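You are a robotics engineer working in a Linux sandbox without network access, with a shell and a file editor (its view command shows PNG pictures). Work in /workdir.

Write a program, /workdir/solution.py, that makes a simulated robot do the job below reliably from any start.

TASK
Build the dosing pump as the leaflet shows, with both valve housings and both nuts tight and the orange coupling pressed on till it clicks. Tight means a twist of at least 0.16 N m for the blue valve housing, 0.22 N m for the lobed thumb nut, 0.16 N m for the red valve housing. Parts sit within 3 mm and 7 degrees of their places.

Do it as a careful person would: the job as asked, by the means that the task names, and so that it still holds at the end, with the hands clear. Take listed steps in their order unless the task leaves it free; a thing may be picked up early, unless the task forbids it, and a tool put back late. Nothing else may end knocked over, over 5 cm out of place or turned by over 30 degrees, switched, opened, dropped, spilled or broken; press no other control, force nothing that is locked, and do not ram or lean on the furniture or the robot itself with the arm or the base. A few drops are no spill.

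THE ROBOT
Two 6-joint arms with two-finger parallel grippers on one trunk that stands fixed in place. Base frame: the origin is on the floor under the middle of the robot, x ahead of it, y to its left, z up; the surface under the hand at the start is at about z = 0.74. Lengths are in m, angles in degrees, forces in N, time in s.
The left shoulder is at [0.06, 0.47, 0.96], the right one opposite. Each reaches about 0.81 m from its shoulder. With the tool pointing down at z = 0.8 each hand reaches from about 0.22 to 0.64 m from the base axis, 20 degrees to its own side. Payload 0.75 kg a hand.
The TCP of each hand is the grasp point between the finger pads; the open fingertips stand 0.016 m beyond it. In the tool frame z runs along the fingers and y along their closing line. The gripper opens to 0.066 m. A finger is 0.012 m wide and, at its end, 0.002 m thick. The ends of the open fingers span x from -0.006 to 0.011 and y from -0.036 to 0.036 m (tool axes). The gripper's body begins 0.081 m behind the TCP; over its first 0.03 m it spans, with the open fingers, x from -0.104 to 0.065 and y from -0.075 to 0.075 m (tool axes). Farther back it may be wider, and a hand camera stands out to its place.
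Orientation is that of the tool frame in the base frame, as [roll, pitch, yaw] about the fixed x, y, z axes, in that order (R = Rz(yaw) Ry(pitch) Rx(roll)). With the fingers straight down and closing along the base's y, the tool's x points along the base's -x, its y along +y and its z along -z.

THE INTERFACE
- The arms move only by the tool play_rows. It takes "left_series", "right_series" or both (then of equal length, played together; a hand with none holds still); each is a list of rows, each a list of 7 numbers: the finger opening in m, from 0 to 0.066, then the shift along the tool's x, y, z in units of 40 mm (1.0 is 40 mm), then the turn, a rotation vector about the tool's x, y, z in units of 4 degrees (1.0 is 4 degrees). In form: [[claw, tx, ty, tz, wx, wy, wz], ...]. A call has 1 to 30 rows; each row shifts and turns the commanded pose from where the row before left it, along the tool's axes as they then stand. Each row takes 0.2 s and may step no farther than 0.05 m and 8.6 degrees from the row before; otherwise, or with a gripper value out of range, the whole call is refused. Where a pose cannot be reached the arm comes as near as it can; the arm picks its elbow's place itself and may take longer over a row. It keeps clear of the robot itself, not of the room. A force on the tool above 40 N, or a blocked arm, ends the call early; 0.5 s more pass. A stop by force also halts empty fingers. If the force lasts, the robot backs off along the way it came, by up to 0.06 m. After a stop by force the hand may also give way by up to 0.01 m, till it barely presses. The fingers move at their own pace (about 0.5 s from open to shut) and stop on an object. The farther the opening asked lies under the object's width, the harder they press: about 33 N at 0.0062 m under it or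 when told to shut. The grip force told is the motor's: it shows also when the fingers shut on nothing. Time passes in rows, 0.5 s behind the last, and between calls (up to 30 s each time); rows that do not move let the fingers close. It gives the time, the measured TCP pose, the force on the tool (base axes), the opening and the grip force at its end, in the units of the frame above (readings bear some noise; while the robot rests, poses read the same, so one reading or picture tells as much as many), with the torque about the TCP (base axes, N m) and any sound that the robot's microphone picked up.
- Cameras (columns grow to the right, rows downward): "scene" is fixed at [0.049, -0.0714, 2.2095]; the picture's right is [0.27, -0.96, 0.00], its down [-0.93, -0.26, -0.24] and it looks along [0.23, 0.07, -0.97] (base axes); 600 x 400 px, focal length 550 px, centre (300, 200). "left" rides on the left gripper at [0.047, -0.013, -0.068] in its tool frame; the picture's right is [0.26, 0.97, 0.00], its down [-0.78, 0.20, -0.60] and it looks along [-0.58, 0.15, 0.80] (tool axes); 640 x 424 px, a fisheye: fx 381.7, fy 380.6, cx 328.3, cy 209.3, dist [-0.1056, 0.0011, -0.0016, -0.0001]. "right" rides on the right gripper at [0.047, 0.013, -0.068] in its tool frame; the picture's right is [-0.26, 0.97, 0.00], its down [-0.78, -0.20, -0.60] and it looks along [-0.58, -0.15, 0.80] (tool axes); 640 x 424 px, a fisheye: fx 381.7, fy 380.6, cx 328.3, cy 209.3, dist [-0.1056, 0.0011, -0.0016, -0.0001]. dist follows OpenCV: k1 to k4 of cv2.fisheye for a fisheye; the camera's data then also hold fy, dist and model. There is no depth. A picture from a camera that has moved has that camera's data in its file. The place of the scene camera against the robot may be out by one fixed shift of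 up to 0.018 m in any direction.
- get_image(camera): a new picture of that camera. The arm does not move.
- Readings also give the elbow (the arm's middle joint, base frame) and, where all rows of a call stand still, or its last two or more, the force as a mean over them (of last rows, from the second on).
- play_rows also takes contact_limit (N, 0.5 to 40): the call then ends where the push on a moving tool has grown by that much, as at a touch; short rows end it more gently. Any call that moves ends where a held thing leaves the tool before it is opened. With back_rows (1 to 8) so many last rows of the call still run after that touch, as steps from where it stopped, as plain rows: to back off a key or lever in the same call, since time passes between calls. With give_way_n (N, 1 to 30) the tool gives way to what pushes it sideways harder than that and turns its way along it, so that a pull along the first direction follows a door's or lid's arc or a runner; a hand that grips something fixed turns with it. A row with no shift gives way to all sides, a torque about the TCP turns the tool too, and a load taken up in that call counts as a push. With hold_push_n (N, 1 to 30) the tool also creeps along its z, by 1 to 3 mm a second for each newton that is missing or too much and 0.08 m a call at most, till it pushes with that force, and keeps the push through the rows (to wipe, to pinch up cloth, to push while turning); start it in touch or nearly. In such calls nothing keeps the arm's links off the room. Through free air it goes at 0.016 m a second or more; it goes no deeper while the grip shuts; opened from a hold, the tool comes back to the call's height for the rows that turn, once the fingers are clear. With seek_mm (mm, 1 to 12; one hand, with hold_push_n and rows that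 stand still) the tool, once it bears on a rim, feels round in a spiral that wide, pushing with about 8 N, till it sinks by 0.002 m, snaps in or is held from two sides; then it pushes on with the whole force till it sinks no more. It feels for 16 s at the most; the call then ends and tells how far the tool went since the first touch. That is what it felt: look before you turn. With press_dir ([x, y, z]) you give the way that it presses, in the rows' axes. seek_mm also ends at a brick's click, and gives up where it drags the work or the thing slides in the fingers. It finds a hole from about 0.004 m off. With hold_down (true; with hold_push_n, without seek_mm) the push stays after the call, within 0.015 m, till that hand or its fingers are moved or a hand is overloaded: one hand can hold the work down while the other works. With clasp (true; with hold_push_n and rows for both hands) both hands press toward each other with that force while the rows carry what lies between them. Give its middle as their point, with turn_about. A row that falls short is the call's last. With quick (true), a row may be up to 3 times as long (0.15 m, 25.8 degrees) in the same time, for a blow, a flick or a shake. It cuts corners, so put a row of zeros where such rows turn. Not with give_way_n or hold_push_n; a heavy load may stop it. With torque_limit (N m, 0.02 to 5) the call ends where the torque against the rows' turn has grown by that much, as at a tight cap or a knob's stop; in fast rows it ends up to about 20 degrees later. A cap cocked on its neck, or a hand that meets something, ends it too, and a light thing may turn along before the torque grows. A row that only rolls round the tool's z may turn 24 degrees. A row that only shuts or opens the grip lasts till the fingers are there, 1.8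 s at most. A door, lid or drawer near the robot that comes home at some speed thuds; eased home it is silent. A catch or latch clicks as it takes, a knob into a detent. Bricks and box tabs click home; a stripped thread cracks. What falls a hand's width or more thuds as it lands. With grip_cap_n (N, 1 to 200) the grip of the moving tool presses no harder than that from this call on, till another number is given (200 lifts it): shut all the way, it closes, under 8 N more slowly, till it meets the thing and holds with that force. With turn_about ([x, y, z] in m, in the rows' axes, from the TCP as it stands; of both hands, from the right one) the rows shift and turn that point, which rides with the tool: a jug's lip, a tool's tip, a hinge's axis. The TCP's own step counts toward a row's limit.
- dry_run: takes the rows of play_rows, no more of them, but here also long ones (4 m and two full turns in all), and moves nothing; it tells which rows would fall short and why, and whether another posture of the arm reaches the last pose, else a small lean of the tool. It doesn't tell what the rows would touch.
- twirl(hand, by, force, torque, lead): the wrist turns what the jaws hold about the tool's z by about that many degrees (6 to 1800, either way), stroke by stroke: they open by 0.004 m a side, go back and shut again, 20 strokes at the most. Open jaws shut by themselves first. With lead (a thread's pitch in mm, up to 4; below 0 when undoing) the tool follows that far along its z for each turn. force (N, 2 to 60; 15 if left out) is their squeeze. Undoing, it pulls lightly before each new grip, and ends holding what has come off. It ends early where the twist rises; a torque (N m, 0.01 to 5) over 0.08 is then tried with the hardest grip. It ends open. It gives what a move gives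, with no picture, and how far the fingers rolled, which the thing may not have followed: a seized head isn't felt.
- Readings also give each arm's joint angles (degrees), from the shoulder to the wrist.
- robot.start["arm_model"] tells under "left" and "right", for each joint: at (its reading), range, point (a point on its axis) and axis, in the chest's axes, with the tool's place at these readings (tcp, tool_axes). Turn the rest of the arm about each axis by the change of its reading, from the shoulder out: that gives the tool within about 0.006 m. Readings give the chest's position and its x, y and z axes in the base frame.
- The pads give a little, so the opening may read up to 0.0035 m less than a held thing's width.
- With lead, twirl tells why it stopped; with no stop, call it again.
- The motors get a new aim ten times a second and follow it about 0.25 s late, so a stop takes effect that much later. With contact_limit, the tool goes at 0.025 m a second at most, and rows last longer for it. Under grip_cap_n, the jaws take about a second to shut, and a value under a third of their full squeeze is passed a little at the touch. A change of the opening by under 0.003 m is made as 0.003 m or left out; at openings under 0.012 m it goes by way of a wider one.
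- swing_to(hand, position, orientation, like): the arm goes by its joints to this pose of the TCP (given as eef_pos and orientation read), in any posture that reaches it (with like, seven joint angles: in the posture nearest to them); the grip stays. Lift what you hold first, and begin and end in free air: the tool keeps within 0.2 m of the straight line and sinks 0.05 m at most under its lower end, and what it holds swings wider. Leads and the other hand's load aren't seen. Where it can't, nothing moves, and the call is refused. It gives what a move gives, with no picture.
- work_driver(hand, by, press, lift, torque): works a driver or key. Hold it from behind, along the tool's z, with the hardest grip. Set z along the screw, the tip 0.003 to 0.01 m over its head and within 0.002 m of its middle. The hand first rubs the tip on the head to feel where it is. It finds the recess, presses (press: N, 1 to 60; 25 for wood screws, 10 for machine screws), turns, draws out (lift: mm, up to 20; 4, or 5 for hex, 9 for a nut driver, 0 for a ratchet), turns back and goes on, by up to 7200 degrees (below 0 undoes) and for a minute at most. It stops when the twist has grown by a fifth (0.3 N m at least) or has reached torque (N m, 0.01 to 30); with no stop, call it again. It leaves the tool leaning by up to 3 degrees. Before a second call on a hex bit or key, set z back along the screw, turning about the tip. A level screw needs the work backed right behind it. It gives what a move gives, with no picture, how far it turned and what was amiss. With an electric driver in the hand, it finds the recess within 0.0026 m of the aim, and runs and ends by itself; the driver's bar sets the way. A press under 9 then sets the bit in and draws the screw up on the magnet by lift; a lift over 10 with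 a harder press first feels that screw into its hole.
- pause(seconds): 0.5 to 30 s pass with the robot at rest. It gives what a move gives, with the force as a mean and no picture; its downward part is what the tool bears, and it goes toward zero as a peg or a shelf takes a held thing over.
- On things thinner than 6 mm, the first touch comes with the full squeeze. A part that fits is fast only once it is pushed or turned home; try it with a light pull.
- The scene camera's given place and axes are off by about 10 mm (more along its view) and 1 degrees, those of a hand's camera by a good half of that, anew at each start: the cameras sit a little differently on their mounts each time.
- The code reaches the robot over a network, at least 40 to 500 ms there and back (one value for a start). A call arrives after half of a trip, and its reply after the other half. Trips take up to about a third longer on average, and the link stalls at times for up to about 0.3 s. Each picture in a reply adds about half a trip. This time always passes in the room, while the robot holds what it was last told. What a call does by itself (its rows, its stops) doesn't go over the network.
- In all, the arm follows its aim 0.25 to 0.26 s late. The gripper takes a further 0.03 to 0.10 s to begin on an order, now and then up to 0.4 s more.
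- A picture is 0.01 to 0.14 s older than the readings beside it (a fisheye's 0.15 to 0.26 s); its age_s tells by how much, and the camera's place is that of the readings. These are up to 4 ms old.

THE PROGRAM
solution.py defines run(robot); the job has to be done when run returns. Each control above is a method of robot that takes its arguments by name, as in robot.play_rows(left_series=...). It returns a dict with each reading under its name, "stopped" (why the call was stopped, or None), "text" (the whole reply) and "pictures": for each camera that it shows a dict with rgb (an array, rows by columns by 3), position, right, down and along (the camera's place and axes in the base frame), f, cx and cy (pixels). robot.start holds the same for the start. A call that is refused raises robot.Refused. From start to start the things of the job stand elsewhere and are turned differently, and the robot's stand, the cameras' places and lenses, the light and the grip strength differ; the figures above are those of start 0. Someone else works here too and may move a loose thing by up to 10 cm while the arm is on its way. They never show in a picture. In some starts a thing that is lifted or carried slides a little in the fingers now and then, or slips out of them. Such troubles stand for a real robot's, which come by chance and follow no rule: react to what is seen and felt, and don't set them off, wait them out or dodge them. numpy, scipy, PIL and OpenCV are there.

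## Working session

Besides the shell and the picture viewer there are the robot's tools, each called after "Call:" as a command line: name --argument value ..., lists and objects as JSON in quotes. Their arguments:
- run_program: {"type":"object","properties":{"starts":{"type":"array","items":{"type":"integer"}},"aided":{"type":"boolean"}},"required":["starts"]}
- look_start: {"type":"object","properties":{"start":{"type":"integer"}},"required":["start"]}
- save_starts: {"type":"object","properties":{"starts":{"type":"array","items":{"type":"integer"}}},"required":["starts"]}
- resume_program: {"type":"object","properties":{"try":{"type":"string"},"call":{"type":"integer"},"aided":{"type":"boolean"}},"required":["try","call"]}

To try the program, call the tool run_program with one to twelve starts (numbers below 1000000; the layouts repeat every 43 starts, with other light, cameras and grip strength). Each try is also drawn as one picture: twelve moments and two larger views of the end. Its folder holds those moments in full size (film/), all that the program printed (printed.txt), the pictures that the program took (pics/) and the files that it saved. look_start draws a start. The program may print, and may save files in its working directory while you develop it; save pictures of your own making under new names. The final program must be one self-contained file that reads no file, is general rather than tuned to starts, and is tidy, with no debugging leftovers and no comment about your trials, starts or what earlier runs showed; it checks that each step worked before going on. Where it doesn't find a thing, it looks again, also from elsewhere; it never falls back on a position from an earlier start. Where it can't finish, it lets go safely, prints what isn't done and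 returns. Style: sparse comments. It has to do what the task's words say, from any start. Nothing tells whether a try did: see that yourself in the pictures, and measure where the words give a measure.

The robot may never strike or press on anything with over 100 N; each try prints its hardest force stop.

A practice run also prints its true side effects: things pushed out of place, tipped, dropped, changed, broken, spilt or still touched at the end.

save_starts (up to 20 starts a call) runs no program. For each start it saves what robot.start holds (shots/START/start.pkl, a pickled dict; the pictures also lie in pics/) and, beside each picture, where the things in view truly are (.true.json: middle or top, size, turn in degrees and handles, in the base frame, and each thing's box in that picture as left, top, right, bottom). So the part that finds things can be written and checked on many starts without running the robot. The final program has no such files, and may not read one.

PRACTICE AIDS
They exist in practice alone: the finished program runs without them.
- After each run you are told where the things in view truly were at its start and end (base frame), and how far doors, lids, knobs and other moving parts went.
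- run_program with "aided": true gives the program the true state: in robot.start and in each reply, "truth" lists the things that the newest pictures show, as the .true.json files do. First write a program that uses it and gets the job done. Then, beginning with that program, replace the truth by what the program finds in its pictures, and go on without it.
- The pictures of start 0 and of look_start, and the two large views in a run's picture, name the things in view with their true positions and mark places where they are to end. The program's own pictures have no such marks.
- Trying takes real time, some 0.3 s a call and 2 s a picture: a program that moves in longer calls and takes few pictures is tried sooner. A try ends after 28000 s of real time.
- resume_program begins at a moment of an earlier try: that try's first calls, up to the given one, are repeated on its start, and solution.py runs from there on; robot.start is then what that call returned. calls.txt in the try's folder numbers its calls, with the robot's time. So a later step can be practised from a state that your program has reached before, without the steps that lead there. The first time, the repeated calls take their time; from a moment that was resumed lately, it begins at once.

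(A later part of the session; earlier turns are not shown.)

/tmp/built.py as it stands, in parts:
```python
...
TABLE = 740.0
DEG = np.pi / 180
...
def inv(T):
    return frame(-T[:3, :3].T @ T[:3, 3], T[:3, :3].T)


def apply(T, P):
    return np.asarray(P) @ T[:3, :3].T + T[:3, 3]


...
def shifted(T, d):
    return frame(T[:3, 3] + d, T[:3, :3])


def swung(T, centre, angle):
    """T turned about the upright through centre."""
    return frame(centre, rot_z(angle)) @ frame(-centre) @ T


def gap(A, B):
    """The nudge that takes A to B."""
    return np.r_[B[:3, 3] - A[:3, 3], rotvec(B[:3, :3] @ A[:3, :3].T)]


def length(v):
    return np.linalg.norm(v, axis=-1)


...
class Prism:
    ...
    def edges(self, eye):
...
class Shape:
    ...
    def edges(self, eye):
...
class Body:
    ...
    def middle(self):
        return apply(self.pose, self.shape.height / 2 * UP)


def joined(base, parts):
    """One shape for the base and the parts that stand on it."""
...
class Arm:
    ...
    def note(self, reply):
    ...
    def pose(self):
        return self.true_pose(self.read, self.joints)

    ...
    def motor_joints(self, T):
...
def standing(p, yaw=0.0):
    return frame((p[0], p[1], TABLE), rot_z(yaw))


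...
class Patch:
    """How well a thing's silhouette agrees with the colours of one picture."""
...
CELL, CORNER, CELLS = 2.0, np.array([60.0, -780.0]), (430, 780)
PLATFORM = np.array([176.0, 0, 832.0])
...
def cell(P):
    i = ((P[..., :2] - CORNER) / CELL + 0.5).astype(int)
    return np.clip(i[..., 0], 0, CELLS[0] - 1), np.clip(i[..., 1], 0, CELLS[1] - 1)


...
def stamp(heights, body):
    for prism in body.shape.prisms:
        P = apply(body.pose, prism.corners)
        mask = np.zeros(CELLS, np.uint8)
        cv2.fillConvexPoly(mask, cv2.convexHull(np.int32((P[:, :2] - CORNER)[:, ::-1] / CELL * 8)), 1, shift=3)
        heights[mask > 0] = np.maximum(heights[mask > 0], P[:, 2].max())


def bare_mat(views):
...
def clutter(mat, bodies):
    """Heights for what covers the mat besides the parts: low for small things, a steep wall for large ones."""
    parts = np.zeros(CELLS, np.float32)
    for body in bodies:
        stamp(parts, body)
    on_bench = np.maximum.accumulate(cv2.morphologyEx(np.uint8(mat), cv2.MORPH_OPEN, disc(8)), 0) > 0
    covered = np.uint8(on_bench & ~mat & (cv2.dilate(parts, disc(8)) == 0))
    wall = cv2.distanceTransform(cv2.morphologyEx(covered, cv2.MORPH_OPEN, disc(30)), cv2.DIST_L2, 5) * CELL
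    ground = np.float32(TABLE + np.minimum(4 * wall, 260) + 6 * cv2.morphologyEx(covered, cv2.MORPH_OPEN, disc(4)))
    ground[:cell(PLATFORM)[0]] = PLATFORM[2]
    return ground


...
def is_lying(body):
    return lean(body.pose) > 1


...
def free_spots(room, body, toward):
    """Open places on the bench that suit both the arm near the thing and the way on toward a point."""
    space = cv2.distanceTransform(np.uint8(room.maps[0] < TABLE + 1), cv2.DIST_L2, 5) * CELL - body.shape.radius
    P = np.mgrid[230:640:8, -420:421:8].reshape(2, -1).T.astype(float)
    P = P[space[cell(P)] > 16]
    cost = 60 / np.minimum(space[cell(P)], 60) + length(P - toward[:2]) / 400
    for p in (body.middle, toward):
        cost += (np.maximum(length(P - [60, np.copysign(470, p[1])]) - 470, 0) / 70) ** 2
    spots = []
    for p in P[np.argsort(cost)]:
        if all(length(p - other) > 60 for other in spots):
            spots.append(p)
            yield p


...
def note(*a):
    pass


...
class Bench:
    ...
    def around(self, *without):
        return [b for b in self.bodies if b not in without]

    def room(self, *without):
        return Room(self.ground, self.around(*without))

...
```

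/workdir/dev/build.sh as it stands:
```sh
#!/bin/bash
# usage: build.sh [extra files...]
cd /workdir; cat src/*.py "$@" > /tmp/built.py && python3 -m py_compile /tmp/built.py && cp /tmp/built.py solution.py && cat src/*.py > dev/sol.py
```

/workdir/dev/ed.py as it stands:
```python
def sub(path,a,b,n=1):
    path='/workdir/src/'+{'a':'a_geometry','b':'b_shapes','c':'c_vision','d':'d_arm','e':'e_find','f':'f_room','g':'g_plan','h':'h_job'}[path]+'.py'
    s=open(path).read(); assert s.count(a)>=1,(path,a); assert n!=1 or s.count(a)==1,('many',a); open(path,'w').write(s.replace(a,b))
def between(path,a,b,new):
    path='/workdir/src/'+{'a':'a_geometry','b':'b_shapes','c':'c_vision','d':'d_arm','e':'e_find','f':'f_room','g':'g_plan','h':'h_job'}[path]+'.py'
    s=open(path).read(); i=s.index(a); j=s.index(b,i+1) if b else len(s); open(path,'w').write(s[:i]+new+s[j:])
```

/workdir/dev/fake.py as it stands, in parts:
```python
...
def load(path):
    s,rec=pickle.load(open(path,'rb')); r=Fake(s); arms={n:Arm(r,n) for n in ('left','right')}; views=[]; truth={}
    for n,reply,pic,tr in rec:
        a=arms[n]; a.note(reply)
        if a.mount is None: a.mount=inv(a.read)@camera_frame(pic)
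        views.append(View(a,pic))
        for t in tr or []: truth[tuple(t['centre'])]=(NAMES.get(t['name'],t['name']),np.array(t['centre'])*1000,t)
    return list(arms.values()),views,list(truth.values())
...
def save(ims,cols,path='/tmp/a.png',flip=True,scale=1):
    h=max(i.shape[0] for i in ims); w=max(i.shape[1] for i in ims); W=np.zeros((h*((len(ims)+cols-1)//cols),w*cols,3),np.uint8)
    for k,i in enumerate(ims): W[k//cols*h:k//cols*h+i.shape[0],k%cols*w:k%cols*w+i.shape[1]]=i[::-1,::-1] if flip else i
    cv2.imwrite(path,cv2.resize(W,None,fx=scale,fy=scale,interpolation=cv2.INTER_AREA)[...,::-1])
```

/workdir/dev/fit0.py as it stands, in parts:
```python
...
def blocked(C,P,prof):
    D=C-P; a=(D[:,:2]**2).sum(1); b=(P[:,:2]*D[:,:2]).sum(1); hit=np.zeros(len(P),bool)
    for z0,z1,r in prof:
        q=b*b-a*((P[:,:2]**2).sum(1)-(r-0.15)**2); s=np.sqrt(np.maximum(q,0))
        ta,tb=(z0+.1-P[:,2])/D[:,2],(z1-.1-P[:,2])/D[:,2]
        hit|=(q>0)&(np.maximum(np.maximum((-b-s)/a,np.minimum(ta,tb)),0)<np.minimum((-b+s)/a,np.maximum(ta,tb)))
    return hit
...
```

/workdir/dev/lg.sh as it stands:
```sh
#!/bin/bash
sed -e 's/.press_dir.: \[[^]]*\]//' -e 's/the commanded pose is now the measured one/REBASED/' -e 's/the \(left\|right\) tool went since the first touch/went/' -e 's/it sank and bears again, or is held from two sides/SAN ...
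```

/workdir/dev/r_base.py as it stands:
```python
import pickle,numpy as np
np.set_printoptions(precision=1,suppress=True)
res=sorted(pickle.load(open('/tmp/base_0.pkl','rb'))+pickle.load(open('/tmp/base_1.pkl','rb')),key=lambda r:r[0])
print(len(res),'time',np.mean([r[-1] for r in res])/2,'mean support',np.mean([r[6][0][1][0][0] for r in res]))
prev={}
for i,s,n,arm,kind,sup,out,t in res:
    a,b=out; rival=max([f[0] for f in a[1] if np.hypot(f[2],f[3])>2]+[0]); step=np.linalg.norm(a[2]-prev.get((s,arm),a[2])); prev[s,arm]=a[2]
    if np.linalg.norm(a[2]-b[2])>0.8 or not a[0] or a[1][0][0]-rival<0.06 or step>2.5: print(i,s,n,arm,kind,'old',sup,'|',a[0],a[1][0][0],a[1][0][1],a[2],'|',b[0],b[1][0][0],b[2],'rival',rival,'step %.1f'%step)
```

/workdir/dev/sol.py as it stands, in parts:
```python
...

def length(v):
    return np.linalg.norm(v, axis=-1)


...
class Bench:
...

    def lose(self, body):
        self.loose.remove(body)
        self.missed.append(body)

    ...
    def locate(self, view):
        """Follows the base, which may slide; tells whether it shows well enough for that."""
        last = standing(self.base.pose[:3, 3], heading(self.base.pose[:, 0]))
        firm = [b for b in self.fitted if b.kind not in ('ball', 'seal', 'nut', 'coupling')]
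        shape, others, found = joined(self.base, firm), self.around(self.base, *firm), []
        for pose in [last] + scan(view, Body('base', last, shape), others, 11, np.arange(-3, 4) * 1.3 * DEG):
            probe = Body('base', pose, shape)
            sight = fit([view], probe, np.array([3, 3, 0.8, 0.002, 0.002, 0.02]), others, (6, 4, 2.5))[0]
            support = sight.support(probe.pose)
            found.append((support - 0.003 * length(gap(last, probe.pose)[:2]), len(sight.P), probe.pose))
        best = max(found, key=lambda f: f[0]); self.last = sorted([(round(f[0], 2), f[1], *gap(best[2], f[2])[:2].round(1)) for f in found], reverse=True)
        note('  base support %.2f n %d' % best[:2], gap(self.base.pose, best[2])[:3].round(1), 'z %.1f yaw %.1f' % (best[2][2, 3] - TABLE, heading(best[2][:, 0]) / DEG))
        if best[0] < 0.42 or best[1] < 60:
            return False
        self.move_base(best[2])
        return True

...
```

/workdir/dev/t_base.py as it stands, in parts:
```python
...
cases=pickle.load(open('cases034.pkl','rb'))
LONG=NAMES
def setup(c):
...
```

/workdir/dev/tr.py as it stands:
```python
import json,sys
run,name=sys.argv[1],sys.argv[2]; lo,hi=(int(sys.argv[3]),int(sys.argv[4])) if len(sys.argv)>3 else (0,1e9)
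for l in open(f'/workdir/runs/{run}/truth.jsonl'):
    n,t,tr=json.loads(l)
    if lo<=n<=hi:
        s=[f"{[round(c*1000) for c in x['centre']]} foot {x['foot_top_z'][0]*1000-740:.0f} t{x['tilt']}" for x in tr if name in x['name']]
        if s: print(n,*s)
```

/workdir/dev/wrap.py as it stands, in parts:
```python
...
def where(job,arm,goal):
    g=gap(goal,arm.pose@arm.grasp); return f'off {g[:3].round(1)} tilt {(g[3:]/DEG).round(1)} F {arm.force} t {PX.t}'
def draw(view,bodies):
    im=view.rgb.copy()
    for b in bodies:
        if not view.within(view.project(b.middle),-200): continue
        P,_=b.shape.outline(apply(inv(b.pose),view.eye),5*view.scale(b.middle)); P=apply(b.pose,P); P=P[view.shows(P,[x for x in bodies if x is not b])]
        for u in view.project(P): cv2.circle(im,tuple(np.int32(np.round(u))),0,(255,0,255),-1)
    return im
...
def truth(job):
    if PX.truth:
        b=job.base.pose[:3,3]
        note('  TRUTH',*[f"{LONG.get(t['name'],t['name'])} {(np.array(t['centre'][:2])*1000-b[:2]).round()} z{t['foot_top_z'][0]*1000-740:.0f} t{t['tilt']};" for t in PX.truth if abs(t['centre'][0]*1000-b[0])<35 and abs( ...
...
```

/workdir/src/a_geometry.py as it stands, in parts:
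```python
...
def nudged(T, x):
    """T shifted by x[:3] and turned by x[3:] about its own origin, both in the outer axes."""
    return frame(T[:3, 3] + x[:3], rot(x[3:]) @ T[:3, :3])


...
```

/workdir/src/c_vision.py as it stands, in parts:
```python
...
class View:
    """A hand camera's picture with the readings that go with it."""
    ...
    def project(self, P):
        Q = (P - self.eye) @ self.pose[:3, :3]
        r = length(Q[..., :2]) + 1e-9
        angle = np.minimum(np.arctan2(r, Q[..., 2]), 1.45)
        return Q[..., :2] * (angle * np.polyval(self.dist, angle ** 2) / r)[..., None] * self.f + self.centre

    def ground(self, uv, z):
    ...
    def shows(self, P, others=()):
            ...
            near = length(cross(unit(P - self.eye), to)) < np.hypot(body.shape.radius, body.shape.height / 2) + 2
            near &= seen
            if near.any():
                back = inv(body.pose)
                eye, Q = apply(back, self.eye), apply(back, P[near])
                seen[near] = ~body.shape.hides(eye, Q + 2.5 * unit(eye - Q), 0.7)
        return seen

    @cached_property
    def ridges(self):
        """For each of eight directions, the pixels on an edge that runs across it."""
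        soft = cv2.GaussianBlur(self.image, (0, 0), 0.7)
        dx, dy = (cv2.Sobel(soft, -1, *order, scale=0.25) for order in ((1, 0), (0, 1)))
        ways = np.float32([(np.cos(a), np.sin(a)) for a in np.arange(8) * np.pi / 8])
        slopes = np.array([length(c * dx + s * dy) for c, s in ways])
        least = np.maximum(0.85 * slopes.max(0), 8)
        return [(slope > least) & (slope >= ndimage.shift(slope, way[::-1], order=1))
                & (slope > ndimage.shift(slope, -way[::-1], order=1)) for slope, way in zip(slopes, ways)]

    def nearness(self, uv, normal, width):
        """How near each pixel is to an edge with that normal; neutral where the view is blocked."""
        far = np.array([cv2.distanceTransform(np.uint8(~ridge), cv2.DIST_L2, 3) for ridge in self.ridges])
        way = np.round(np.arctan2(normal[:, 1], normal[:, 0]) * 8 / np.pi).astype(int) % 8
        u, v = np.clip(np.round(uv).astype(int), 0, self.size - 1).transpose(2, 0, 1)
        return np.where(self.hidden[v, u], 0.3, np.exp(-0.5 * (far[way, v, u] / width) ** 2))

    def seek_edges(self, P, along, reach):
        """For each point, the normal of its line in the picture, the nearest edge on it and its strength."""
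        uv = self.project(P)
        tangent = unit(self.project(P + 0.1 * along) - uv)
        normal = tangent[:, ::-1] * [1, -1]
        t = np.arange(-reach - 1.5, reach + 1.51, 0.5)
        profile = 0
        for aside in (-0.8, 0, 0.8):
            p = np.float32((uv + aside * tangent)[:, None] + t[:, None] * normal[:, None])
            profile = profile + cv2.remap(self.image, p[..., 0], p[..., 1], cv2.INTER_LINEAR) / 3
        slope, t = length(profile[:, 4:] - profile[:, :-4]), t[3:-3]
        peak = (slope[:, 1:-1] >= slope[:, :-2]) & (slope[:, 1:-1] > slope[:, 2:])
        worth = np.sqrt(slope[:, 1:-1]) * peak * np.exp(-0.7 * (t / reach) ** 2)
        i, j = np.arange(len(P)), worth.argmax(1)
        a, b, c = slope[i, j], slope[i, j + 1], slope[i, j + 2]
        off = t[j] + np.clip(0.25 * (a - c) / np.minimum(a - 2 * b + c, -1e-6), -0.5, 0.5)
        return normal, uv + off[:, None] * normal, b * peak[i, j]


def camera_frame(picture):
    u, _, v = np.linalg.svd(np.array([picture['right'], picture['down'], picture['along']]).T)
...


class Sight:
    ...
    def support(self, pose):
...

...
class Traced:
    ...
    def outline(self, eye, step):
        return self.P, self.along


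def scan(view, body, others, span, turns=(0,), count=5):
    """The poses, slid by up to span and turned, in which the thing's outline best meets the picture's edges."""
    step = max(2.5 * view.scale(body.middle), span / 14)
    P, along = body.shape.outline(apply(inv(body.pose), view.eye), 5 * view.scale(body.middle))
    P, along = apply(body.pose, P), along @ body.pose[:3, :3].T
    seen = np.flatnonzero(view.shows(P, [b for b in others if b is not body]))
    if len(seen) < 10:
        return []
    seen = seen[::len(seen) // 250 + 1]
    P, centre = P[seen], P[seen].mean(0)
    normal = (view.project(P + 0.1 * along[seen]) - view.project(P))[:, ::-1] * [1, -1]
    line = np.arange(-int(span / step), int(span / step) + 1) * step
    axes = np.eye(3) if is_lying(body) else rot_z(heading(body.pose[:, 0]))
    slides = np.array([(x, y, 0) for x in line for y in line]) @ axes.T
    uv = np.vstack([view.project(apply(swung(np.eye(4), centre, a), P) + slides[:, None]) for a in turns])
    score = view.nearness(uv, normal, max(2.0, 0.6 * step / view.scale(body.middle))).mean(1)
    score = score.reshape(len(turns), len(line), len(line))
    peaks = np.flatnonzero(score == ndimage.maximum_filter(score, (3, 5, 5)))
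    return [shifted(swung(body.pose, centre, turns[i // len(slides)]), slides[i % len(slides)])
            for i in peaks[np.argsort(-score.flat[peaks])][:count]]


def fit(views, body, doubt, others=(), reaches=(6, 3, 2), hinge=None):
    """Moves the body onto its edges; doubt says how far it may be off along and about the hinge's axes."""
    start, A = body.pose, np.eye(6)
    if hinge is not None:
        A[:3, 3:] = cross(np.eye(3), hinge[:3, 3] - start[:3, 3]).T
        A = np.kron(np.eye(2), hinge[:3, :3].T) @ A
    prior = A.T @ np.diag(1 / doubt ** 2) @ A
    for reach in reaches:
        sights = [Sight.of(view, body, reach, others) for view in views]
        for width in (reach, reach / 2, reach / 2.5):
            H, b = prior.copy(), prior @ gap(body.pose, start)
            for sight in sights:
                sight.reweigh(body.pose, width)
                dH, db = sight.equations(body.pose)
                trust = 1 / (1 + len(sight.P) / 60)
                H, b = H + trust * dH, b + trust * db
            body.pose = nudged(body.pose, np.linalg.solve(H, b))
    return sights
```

View /tmp/a.png

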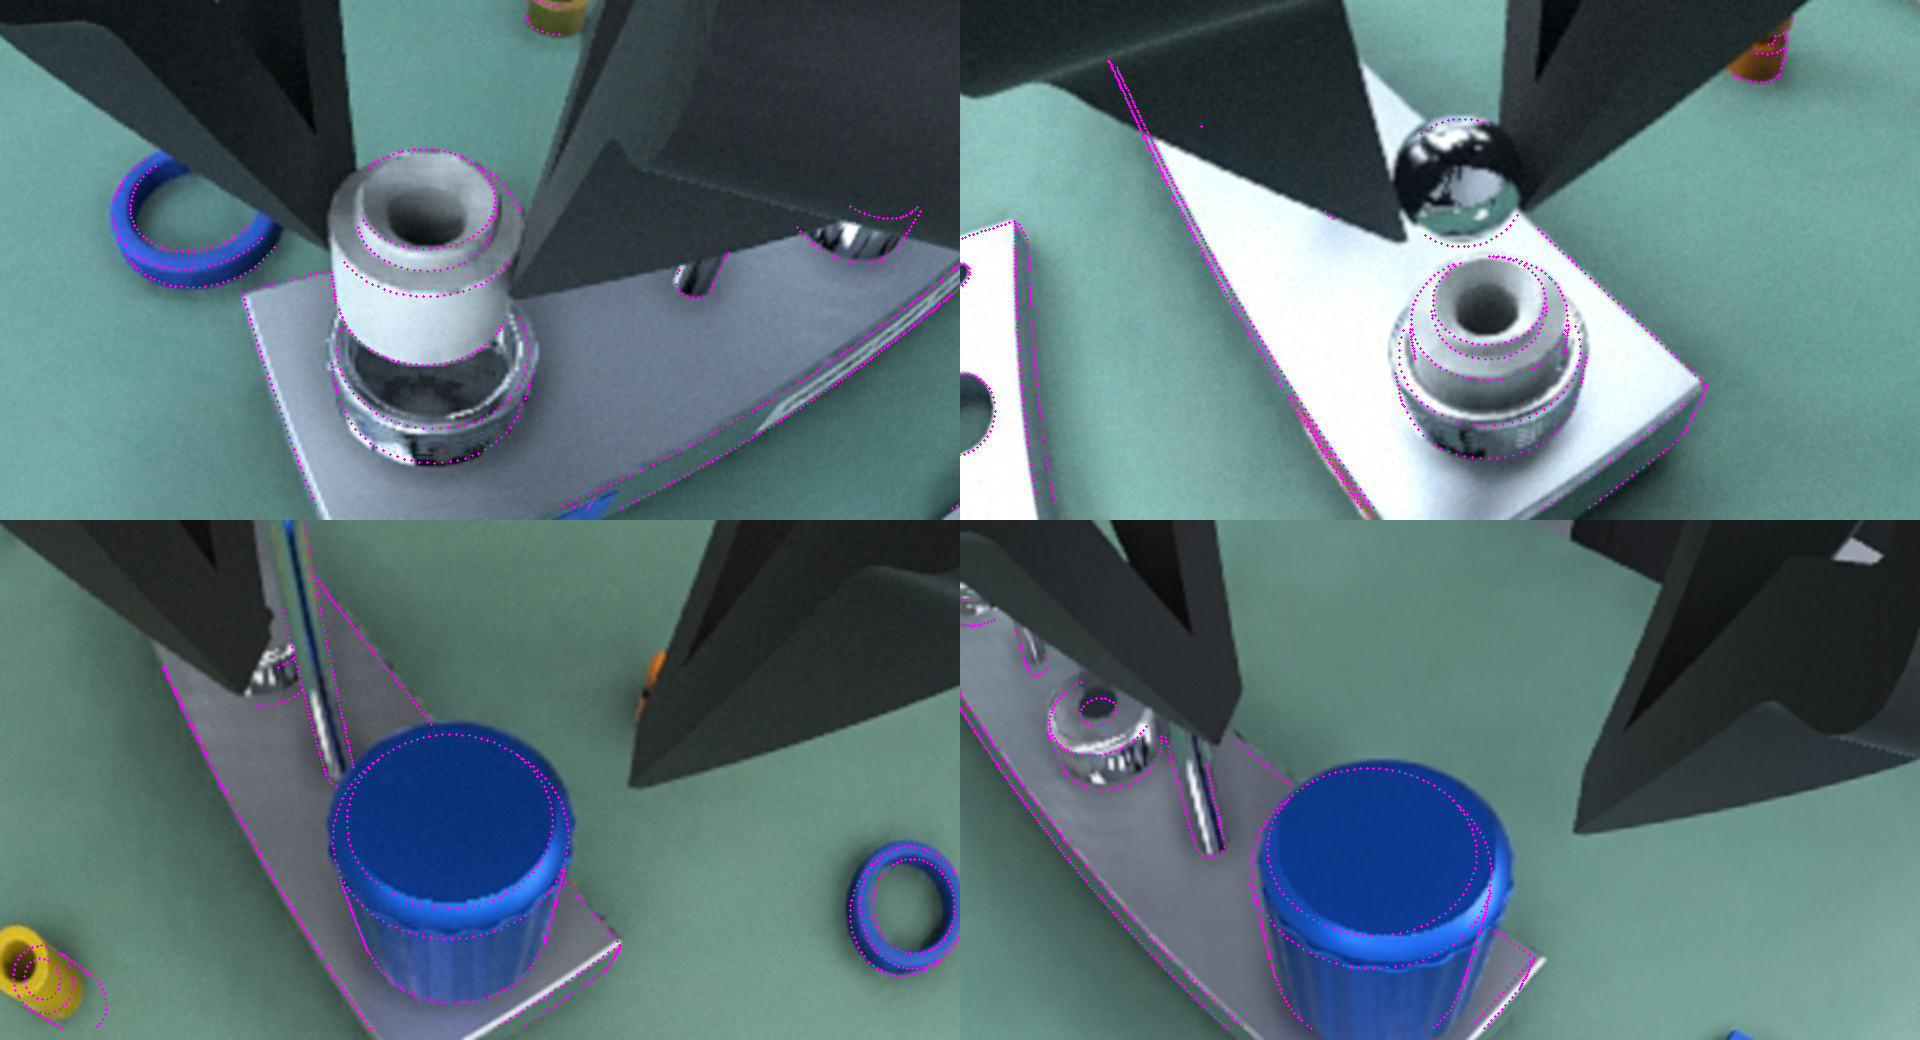

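```bash
cd /workdir/dev; python3 tr.py 034_start1 "blue valve" 345 375; python3 tr.py 034_start4 "blue valve" 415 440; ./lg.sh 034_start1 170 | awk '$1>=345 && $1<=372'; ./lg.sh 034_start4 170 | awk '$1>=418 && $1<=431'; python3 - <<'E'
import pickle,json
cs=pickle.load(open('cases034.pkl','rb'))
for i in (35,154): print(cs[i]['png'], json.load(open(cs[i]['png'][:-4]+'.json'))['age_s'])
E
grep -E "^(35[0-9]|36[0-9]|37[0-9]) " ../runs/034_start1/calls.txt | tr '\n' ';'
```

```text
353 [530, 102, 800] foot 35 t0
359 [530, 102, 800] foot 35 t0
362 [530, 102, 800] foot 35 t0
372 [531, 102, 799] foot 34 t0
421 [480, 102, 800] foot 35 t0
427 [480, 102, 799] foot 34 t0
430 [480, 102, 799] foot 34 t0
440 [480, 102, 799] foot 34 t0
 345   approach True 4 off [-0.4 -0.3 40.2] tilt [ 0.   0.1 -0.2] F [ 1.4 -0.9  1.1] t 410.8
 351   approach True 7 off [0.  0.3 5.9] tilt [-0.2 -0.1 -0.2] F [-0.7  0.8  0.9] t 416.1
 352   press off [ 1.7 -0.8 -0.6] tilt [-0.3 -0.3 -0.1] F [-3.6  4.1  8.9] t 417.8
 353   hold 41.1 n 268 support 0.94 -> 0.94 [ 0.4  0.4 -0. ] [ 0.   0.6 -0. ] est lean 0.2 foot [523.5 107.9 774.4]
 354   stroke 89 [-11.7   8.3   1.7] [0.17 0.28 0.09] 41.0
 359   base support 0.50 n 537 [ 3.4 -4.8  0.8] z 0.6 yaw -0.0
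 359   gauge blue support 0.67 [0.5 1.  6.4] z 40.9 own 0.98
 359   strokes left 8.0 -38.18706213821335 90.0
 362   base support 0.52 n 640 [-2.7  1.3 -0.7] z -0.1 yaw 0.1
 366   approach 5 [ 0.8  0.2  0.  -0.1 -0.2  0.2]
 368   stroke 90 [-2.2  0.6 12.9] [0.36 0.28 0.08] 41.0
 372   base support 0.50 n 684 [1.3 1.1 0.1] z 0.0 yaw 0.5
 419   approach True 5 off [-0.5 -0.2  7.3] tilt [-0.1  0.  -0. ] F [-2.   1.3  1. ] t 527.9
 420   press off [ 1.2 -1.3 -0.1] tilt [-0.4 -0.3 -0.1] F [-3.   1.5  8.2] t 529.7
 421   hold 40.9 n 220 support 0.81 -> 0.81 [0.3 0.2 0.3] [-0.1  0.   0. ] est lean 0.4 foot [482.7  99.1 774.3]
 422   stroke 120 [-14.3  11.6   2.7] [-0.41 -0.28  0.09] 40.9
 427   base support 0.45 n 550 [-1.6 -5.1  0.9] z 0.9 yaw 0.6
 427   gauge blue support 0.53 [0.3 0.1 1.1] z 35.5 own 1.00
 427   strokes left 8.0 -36.86717794501253 105.0
 430   base support 0.68 n 635 [ 0.5  5.7 -0.8] z 0.1 yaw -0.2
/workdir/runs/034_start1/pics/399_left.png 0.243
/workdir/runs/034_start4/pics/469_left.png 0.229
350 415.3 s play_rows;351 416.1 s play_rows;352 417.8 s play_rows;353 417.9 s get_image;354 421.6 s play_rows;355 422.4 s play_rows;356 423.5 s play_rows;357 425.3 s play_rows;358 426.4 s play_rows;359 426.5 s get_image;360 428.2 s dry_run;361 432.0 s play_rows;362 432.2 s get_image;363 433.4 s play_rows;364 434.3 s play_rows;365 435.1 s play_rows;366 435.9 s play_rows;367 437.2 s play_rows;368 441.6 s play_rows;369 442.4 s play_rows;370 443.5 s play_rows;371 446.6 s play_rows;372 446.7 s get_image;373 449.4 s play_rows;374 450.2 s play_rows;375 451.1 s play_rows;376 451.9 s play_rows;377 453.2 s play_rows;378 456.6 s play_rows;379 457.5 s play_rows;
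```

```bash
cd /workdir/dev; cat > e1.py <<'E'
from ed import *
between('c','def scan(view, body','def fit(views, body','''def scan(view, body, others, span, turns):
    """The poses, slid by up to span and turned, in which the thing's outline best meets the picture's edges."""
    scale = view.scale(body.middle)
    P, along = body.shape.outline(apply(inv(body.pose), view.eye), 5 * scale)
    P, along = apply(body.pose, P), along @ body.pose[:3, :3].T
    seen = np.flatnonzero(view.shows(P, [b for b in others if b is not body]))
    if len(seen) < 10:
        return []
    P, along = P[seen[::len(seen) // 250 + 1]], along[seen[::len(seen) // 250 + 1]]
    step = max(2.5 * scale, span / 14)
    line = np.arange(-int(span / step), int(span / step) + 1) * step
    slides = np.array([(x, y, 0) for x in line for y in line])
    spins = [swung(np.eye(4), body.middle, a) for a in turns]
    score = []
    for spin in spins:
        uv = view.project(apply(spin, P) + slides[:, None])
        tangent = view.project(apply(spin, P + 0.1 * along)) - uv[len(slides) // 2]
        score.append(view.nearness(uv, tangent[:, ::-1] * [1, -1], max(2.0, 0.6 * step / scale)).mean(1))
    score = np.reshape(score, (len(turns), len(line), len(line)))
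    peaks = np.flatnonzero(score == ndimage.maximum_filter(score, (3, 5, 5)))
    return [shifted(spins[i // len(slides)] @ body.pose, slides[i % len(slides)])
            for i in peaks[np.argsort(-score.flat[peaks])][:5]]


''')
between('c','    @cached_property\n    def ridges','    def seek_edges','''    @cached_property
    def to_edges(self):
        """For each of eight directions, how far each pixel is from an edge that runs across it."""
        soft = cv2.GaussianBlur(self.image, (0, 0), 0.7)
        dx, dy = (cv2.Sobel(soft, -1, *order, scale=0.25) for order in ((1, 0), (0, 1)))
        ways = np.float32([(np.cos(a), np.sin(a)) for a in np.arange(8) * np.pi / 8])
        slopes = np.array([length(c * dx + s * dy) for c, s in ways])
        least, out = np.maximum(0.85 * slopes.max(0), 8), []
        for slope, way in zip(slopes, ways):
            beside = np.maximum(*(ndimage.shift(slope, sign * way[::-1], order=1) for sign in (1, -1)))
            out.append(cv2.distanceTransform(np.uint8(slope < np.maximum(least, beside)), cv2.DIST_L2, 3))
        return np.array(out)

    def nearness(self, uv, normal, width):
        """How near each pixel is to an edge with that normal; neutral where the view is blocked."""
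        way = np.round(np.arctan2(normal[:, 1], normal[:, 0]) * 8 / np.pi).astype(int) % 8
        u, v = np.clip(np.round(uv).astype(int), 0, self.size - 1).transpose(2, 0, 1)
        return np.where(self.hidden[v, u], 0.3, np.exp(-0.5 * (self.to_edges[way, v, u] / width) ** 2))

''')
sub('c','''    return sights

''','''    return sights


def match(view, body, others, doubt, span, turns=(0,)):
    """Seeks the thing within span of its pose; tells how well its edges agree, how many do, and its pose."""
    others = [b for b in others if b is not body]

    def settled(pose, reaches):
        probe = Body(body.kind, pose, body.shape)
        sight = fit([view], probe, doubt, others, reaches)[0]
        return sight.support(probe.pose) - 0.003 * length(gap(body.pose, probe.pose)[:2]), len(sight.P), probe.pose

    best = max((settled(pose, (6, 4, 2.5)) for pose in [body.pose] + scan(view, body, others, span, turns)), key=first)
    steps = 1.4 * np.array([(1, 0, 0), (-1, 0, 0), (0, 1, 0), (0, -1, 0)])
    return max([best] + [settled(shifted(best[2], step), (3, 2.5)) for step in steps], key=first)

''')
sub('a','def length(v):','def first(items):\n    return items[0]\n\n\ndef length(v):')
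between('h','        shape, others, found = joined','        note(\'  base support','''        best = match(view, Body('base', last, joined(self.base, firm)), self.around(self.base, *firm),
                     np.array([3, 3, 0.8, 0.002, 0.002, 0.02]), 11, np.arange(-3, 4) * 1.3 * DEG); self.last = [(round(best[0], 2), best[1], 0, 0)]
''')
sub('h','''    def lose(self, body):''','''    def confirm(self, view, body, span):
        """Fits a thing on the bench to one close picture; tells how well they agree."""
        turns = {'nut': np.arange(-36, 36, 9), 'yoke': np.arange(-6, 7, 2)}.get(body.kind, [0])
        turns = np.arange(-12, 13, 4) if is_lying(body) else np.array(turns)
        doubt = np.array([4, 4, 0.01, 1e-4, 1e-4, 0.2 if len(turns) > 1 else 1e-4])
        support, _, body.pose = match(view, body, self.bodies, doubt, span, turns * DEG)
        return support

    def lose(self, body):''')
E
python3 e1.py; grep -n "first" ../src/*.py | grep -v "key=first\|def first" | cut -c1-150
```

```text
../src/e_find.py:137:    """The things of these kinds that the pictures show, best first."""
../src/e_find.py:172:        for first, sights in groups:
../src/e_find.py:173:            if first.kind == body.kind and length(first.middle - body.middle) < 35:
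../src/g_plan.py:82:    """The ways to bring a thing to the site in one go, best first; those that have failed count as worse."""
../src/g_plan.py:121:                for first in moves(arms, body, room, Site(standing(p, yaw), 0, room))[:1]:
../src/g_plan.py:122:                    first.cost = 5 + first.cost / 2 + second.cost
../src/g_plan.py:123:                    yield first
../src/g_plan.py:138:    """The arm, tilt, first azimuth and angle that turn the thing farthest in one grip."""
../src/h_job.py:26:# The first nut stops this short of its spacer, or it would tip the yoke.
../src/h_job.py:133:        """Arms and poses to search from: first about a point, then all over the bench."""
../src/h_job.py:503:            self.stroke(arm, body, first_stroke(arm, body, self.room(body)), False)
```

```bash
cd /workdir/dev; sed -i 's/key=first/key=front/g' ../src/c_vision.py; sed -i 's/^def first(items)/def front(items)/' ../src/a_geometry.py; ./build.sh; cat > t_look.py <<'E'
from t_base import *
rng=np.random.default_rng(0); res=[]
for i,c in enumerate(cases):
    if c['type']!='look' or i%2!=int(sys.argv[1]): continue
    try: job,arm,view=setup(c)
    except TypeError: print('skip',i); continue
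    k=c['kind']; T=[t for t in c['truth'] if LONG[t['name']]==k and length(np.array(t['centre'])*1000-c['at'])<16]
    d=pickle.load(open(f'/workdir/runs/034_start{c["s"]}/ck_survey.pkl','rb'))
    near=[Body(*b[:2]) for b in d['loose'] if b[0]==k and length(Body(*b[:2]).middle-c['at'])<12]
    if k=='yoke' and not near: continue
    ref=near[0].pose if near else standing(c['at']); out=[]; t0=time.time()
    for off in (np.zeros(6),np.r_[rng.uniform(-7,7,2),0,0,0,0],np.r_[rng.uniform(-7,7,2),0,0,0,0]):
        b=Body(k,nudged(ref,off)); job.loose.append(b); sup=job.confirm(view,b,12); job.loose.remove(b); out.append((sup,Patch(view,b).score,b.middle[:2]))
    there=bool(T) or k=='coupling'
    err=(out[0][2]-np.array(T[0]['centre'][:2])*1000).round(1) if T else None
    spread_=max(length(o[2]-out[0][2]) for o in out)
    res.append((k,there,out[0][0],out[0][1]))
    if spread_>0.8 or not there or out[0][0]<0.4: print(i,c['s'],c['n'],k,'there' if there else 'GONE','old',c['sup'],[(round(float(o[0]),2),round(float(o[1]),2)) for o in out],'spread %.1f'%spread_,'err',err,'%.1fs'%((time.time()-t0)/3))
pickle.dump(res,open(f'/tmp/look_{sys.argv[1]}.pkl','wb'))
E
(python3 t_look.py 0 & python3 t_look.py 1; wait); python3 - <<'E'
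import pickle
r=pickle.load(open('/tmp/look_0.pkl','rb'))+pickle.load(open('/tmp/look_1.pkl','rb'))
for k in sorted({x[0] for x in r}):
    s=[x for x in r if x[0]==k and x[1]]; print(k,len(s),'support %.2f..%.2f'%(min(x[2] for x in s),max(x[2] for x in s)),'patch %.2f..%.2f'%(min(x[3] for x in s),max(x[3] for x in s)))
E
(python3 t_base.py 2 0 & python3 t_base.py 2 1; wait); python3 r_base.py | grep -v yoke
```

```text
49 1 490 red GONE old 0.61 [(0.63, 0.68), (0.62, 0.68), (0.59, 0.68)] spread 0.0 err None 0.2s
51 1 513 red GONE old 0.82 [(0.81, 0.69), (0.8, 0.69), (0.81, 0.69)] spread 0.0 err None 0.2s
53 1 540 red GONE old 0.09 [(0.12, 0.24), (0.14, 0.24), (0.08, 0.24)] spread 15.5 err None 0.1s
191 4 752 piston there old 0.57 [(0.55, 0.34), (0.55, 0.12), (0.55, 0.12)] spread 12.3 err [ 1.8 -2.5] 0.1s
245 4 1201 nut GONE old 0.24 [(0.42, 0.71), (0.37, 0.71), (0.39, 0.7)] spread 0.2 err None 0.2s
277 7 109 seat GONE old 0.06 [(0.05, -0.06), (0.05, -0.02), (0.04, -0.01)] spread 10.3 err None 0.1s
307 9 149 ball GONE old 0.2 [(0.27, 0.08), (0.31, 0.08), (0.23, -0.18)] spread 11.2 err None 0.1s
339 11 95 seat GONE old 0.0 [(0.0, 0.0), (0.0, 0.0), (0.0, 0.0)] spread 4.6 err None 0.1s
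389 12 444 red GONE old 0.59 [(0.61, 0.67), (0.61, 0.67), (0.6, 0.67)] spread 0.0 err None 0.2s
10 1 155 seat there old 0.4 [(0.49, 0.79), (0.5, 0.77), (0.49, 0.77)] spread 0.9 err [-5.3  8. ] 0.1s
60 2 94 seat GONE old 0.04 [(0.03, 0.0), (0.04, 0.0), (0.03, 0.0)] spread 9.3 err None 0.1s
166 4 525 red GONE old 0.8 [(0.79, 0.69), (0.78, 0.69), (0.77, 0.69)] spread 0.1 err None 0.2s
168 4 552 red GONE old 0.63 [(0.64, 0.72), (0.62, 0.72), (0.62, 0.72)] spread 0.0 err None 0.1s
220 4 971 nut GONE old 0.61 [(0.61, 0.84), (0.6, 0.84), (0.59, 0.84)] spread 0.0 err None 0.2s
238 4 1141 nut GONE old 0.02 [(0.05, -0.16), (0.09, -0.15), (0.07, -0.15)] spread 8.7 err None 0.2s
276 7 98 seat GONE old 0.03 [(0.07, -0.05), (0.07, -0.05), (0.04, -0.1)] spread 6.0 err None 0.1s
278 7 121 seat GONE old 0.16 [(0.16, 0.03), (0.14, 0.07), (0.16, -0.07)] spread 7.7 err None 0.1s
436 12 823 nut GONE old 0.53 [(0.54, 0.88), (0.51, 0.88), (0.52, 0.88)] spread 0.0 err None 0.2s
ball 25 support 0.58..0.89 patch 0.01..0.59
barrel 2 support 0.62..0.69 patch 0.29..0.93
blue 4 support 0.65..0.77 patch 0.91..0.94
cage 10 support 0.53..0.79 patch 0.85..0.96
coupling 1 support 0.59..0.59 patch 0.85..0.85
gland 2 support 0.59..0.66 patch 0.91..0.95
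nut 3 support 0.43..0.66 patch 0.86..0.87
piston 2 support 0.55..0.79 patch 0.34..0.72
red 1 support 0.65..0.65 patch 0.80..0.80
seal 2 support 0.50..0.56 patch 0.82..0.82
seat 46 support 0.46..0.70 patch 0.55..0.94
sleeve 1 support 0.69..0.69 patch 0.91..0.91
spacer 4 support 0.67..0.80 patch 0.64..0.91
yoke 2 support 0.82..0.93 patch 0.79..0.87
skip 4 997 /workdir/runs/034_start4/pics/1055_right.png
247 time 1.1747900291010436 mean support 0.6692307692307693
35 1 359 left blue old 0.5 | True 0.56 518 [ 2.2 -3.8] | True 0.56 [ 2.2 -3.9] rival 0 step 5.8
36 1 362 left blue old 0.52 | True 0.77 841 [-1.1  0.5] | True 0.74 [-1.1  0.5] rival 0 step 5.5
56 2 54 left seat old 0.5 | True 0.49 415 [ 0.2 -2.3] | True 0.52 [ 0.3 -1. ] rival 0 step 0.0
122 4 129 left seat old 0.72 | True 0.73 570 [-0.9 -2.3] | True 0.74 [-0.7 -1.1] rival 0 step 1.7
132 4 210 left ball old 0.59 | True 0.6 569 [ 0.7 -1.8] | True 0.57 [ 0.3 -0.7] rival 0 step 1.9
154 4 427 left blue old 0.45 | True 0.54 577 [-0.9 -2.9] | True 0.45 [-0.9  8. ] rival 0 step 2.8
155 4 430 left blue old 0.68 | True 0.68 636 [-0.7  0.3] | True 0.67 [-0.7  0.3] rival 0 step 3.2
186 4 723 left seal old 0.74 | True 0.8 1132 [-1.2  1. ] | True 0.49 [-0.  3.] rival 0 step 0.4
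214 4 930 right spacer old 0.69 | True 0.71 666 [-2.6 -0.6] | True 0.71 [-2.7 -0.6] rival 0 step 2.7
218 4 957 right spacer old 0.62 | True 0.65 892 [1.2 0. ] | True 0.64 [1.3 0. ] rival 0 step 3.2
219 4 968 right spacer old 0.63 | True 0.63 859 [0.7 0.1] | True 0.6 [-0.9 -0.1] rival 0 step 0.5
222 4 983 right nut old 0.69 | True 0.71 406 [-3.  -1.5] | True 0.71 [-3.2 -1.9] rival 0 step 4.1
248 5 56 right seat old 0.61 | True 0.6 417 [-0.7  0. ] | True 0.61 [-0.7  1.7] rival 0 step 0.0
304 9 119 right seat old 0.66 | True 0.64 526 [-0.2 -1.7] | True 0.61 [ 0.4 -2.4] rival 0 step 1.4
358 12 163 right ball old 0.48 | True 0.44 504 [-0.3  0.5] | False 0.41 [-7.  1.] rival 0 step 0.3
362 12 206 left ball old 0.58 | True 0.58 468 [-0.9  0.3] | True 0.56 [-0.9  0.3] rival 0 step 2.9
363 12 221 left ball old 0.63 | True 0.62 533 [-0.8  0. ] | True 0.61 [-0.6 -1.4] rival 0 step 0.3
412 12 651 left barrel old 0.63 | True 0.8 444 [-0.5  0.8] | True 0.73 [-5.3  1.2] rival 0 step 1.1
439 12 846 right nut old 0.74 | True 0.75 429 [-1.  -1.2] | True 0.69 [-0.8 -0.2] rival 0 step 1.7
451 12 958 right nut old 0.66 | True 0.7 492 [-0.7 -0.4] | True 0.65 [-0.4 -1.1] rival 0 step 1.2
458 12 1033 right nut old 0.6 | True 0.63 750 [-1.4  0.6] | True 0.59 [-1.2 -1.1] rival 0 step 1.4
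480 12 1381 right coupling old 0.6 | True 0.59 661 [-0.9 -1.1] | True 0.56 [-0.9 -0.1] rival 0 step 0.9
```

```bash
cd /workdir/runs; ls 034_start4/o_07* 034_start12/o_06*; cd ../dev; cat > v1.py <<'E'
from t_base import *
ims=[]
for i in [i for i,c in enumerate(cases) if c['type']=='look' and c['kind'] in('piston','barrel')]:
    c=cases[i]; job,arm,view=setup(c); b=Body(c['kind'],standing(c['at'])); job.loose.append(b); print(job.confirm(view,b,12)); ims.append(draw(view,job.bodies))
save(ims,2)
E
python3 v1.py
```

```text
034_start12/o_0601_done.jpg
034_start12/o_0614_shut.jpg
034_start12/o_0619_seal.jpg
034_start12/o_0632_done.jpg
034_start12/o_0645_shut.jpg
034_start12/o_0651_barrel.jpg
034_start12/o_0656_in.jpg
034_start12/o_0656_slid.jpg
034_start12/o_0661_done.jpg
034_start12/o_0673_shut.jpg
034_start12/o_0678_piston.jpg
034_start12/o_0686_in.jpg
034_start12/o_0688_in.jpg
034_start12/o_0688_slid.jpg
034_start12/o_0693_done.jpg
034_start4/o_0704_shut.jpg
034_start4/o_0711_seal.jpg
034_start4/o_0711_slid.jpg
034_start4/o_0723_done.jpg
034_start4/o_0733_shut.jpg
034_start4/o_0738_barrel.jpg
034_start4/o_0738_slid.jpg
034_start4/o_0742_in.jpg
034_start4/o_0747_done.jpg
034_start4/o_0759_shut.jpg
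034_start4/o_0765_piston.jpg
034_start4/o_0774_in.jpg
034_start4/o_0779_done.jpg
034_start4/o_0788_shut.jpg
034_start4/o_0794_gland.jpg
0.6161186244881034
0.610445032989313
0.6899565351213457
0.7584600356326322
```

View /tmp/a.png

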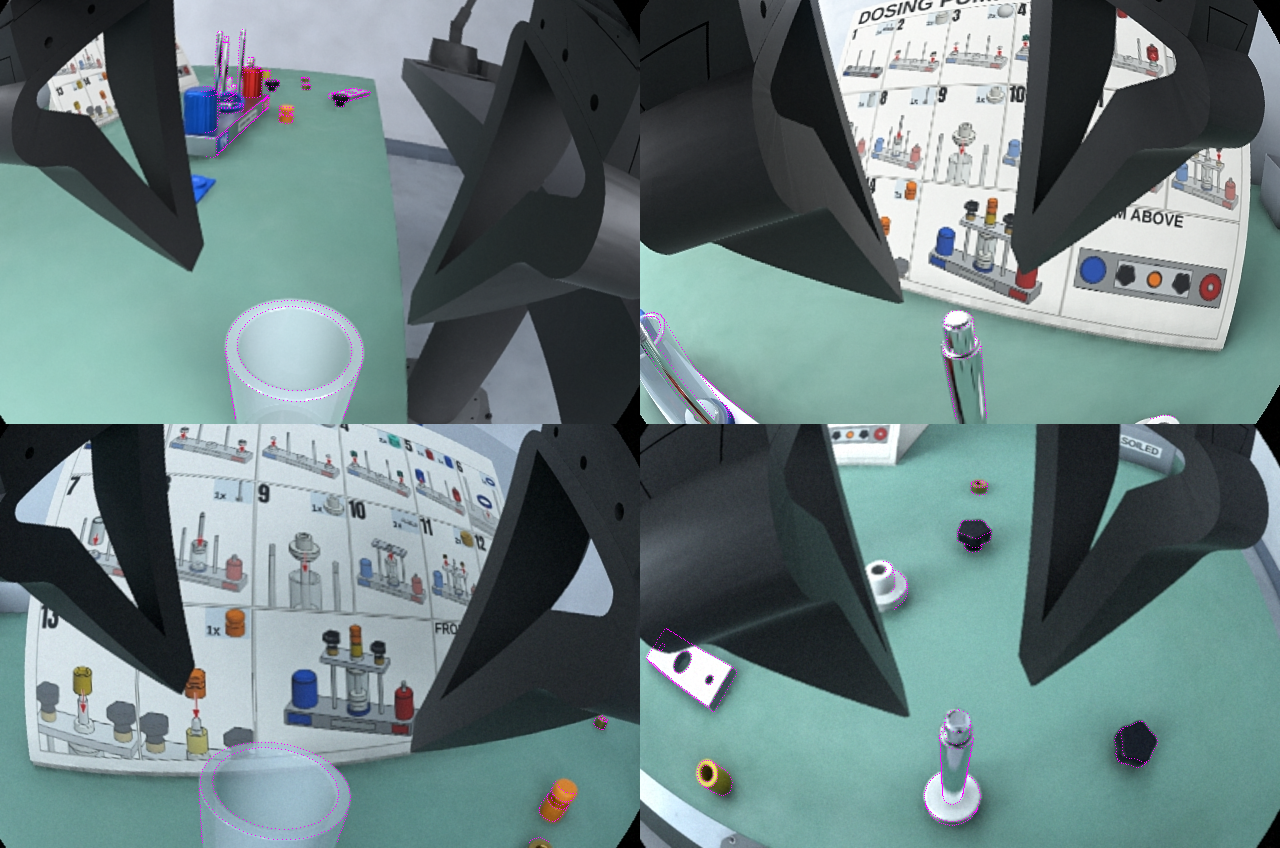

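```bash
cd /workdir/dev; ls; cat > e1.py <<'E'
from ed import *
sub('f',"    ground[:cell(PLATFORM)[0]] = PLATFORM[2]","    ground[~on_bench] = TABLE - 1\n    ground[:cell(PLATFORM)[0]] = PLATFORM[2]")
sub('g',"np.uint8(room.maps[0] < TABLE + 1)","np.uint8(room.maps[0] == TABLE)")
E
python3 e1.py; ./build.sh; cat > resurvey.py <<'E'
# redoes the ground map of the batch's surveys with the present code
from fake import *
import json,glob
for s in range(1,13):
    run=f'/workdir/runs/034_start{s}'; d=pickle.load(open(run+'/ck_survey.pkl','rb')); arms=[]
    for st in d['arms']:
        a=Arm.__new__(Arm); a.__dict__.update(st); arms.append(a)
    pics=sorted([p for p in glob.glob(run+'/pics/*.png') if not p.split('/')[-1].startswith('000')],key=lambda p:int(p.split('/')[-1].split('_')[0]))
    ns=[json.loads(l)[0] for l in open(run+'/truth.jsonl')]; views=[]
    for p,n in zip(pics,ns):
        if n>d['n']: break
        pic=json.load(open(p[:-4]+'.json')); pic['rgb']=cv2.imread(p)[...,::-1].copy(); arm=arms['right' in p.split('/')[-1]]
        arm.read=camera_frame(pic)@inv(arm.mount); arm.joints=arm.motor_joints(arm.read); arm.opening=66; views.append(View(arm,pic))
    d['job']['ground']=clutter(bare_mat(views),[Body(*b[:2]) for b in d['loose']+[d['base']]]); pickle.dump(d,open(f'/workdir/dev/sv{s}.pkl','wb'))
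E
python3 resurvey.py; cat > v2.py <<'E'
from fake import *
ims=[]
for s in range(1,13):
    d=pickle.load(open(f'sv{s}.pkl','rb')); g=d['job']['ground'].copy()
    im=np.zeros(g.shape+(3,),np.uint8); im[g==TABLE]=(60,140,80); im[g<TABLE]=(0,0,90); m=g>TABLE; im[m]=np.c_[np.clip(100+(g[m]-TABLE),0,255),np.full(m.sum(),80),np.full(m.sum(),80)]
    h=np.zeros(CELLS,np.float32)
    for b in d['loose']+[d['base']]: stamp(h,Body(*b[:2]))
    im[h>0]=255; im=np.ascontiguousarray(im[::-1,::-1]); cv2.putText(im,str(s),(5,30),0,1,(255,255,0),2); ims.append(im)
save(ims,4,flip=False,scale=0.6)
E
python3 v2.py
```

```text
ba0.py
ba1.py
ba2.py
ba3.py
base.py
build.sh
cases034.pkl
col.py
deadline
e1.py
e2.py
ed.py
exp1.py
exp2.py
exp3.py
exp4.py
exp5.py
exp6.py
exp7.py
fake.py
fit0.py
geo.py
jumps.py
lg.sh
m.py
m2.py
mkset.py
mont.py
offline.py
plot.py
r_base.py
sol.py
t_base.py
t_dims.py
t_find.py
t_look.py
t_prof.py
t_shape.py
t_side.py
tr.py
v1.py
v_base.py
wrap.py
```

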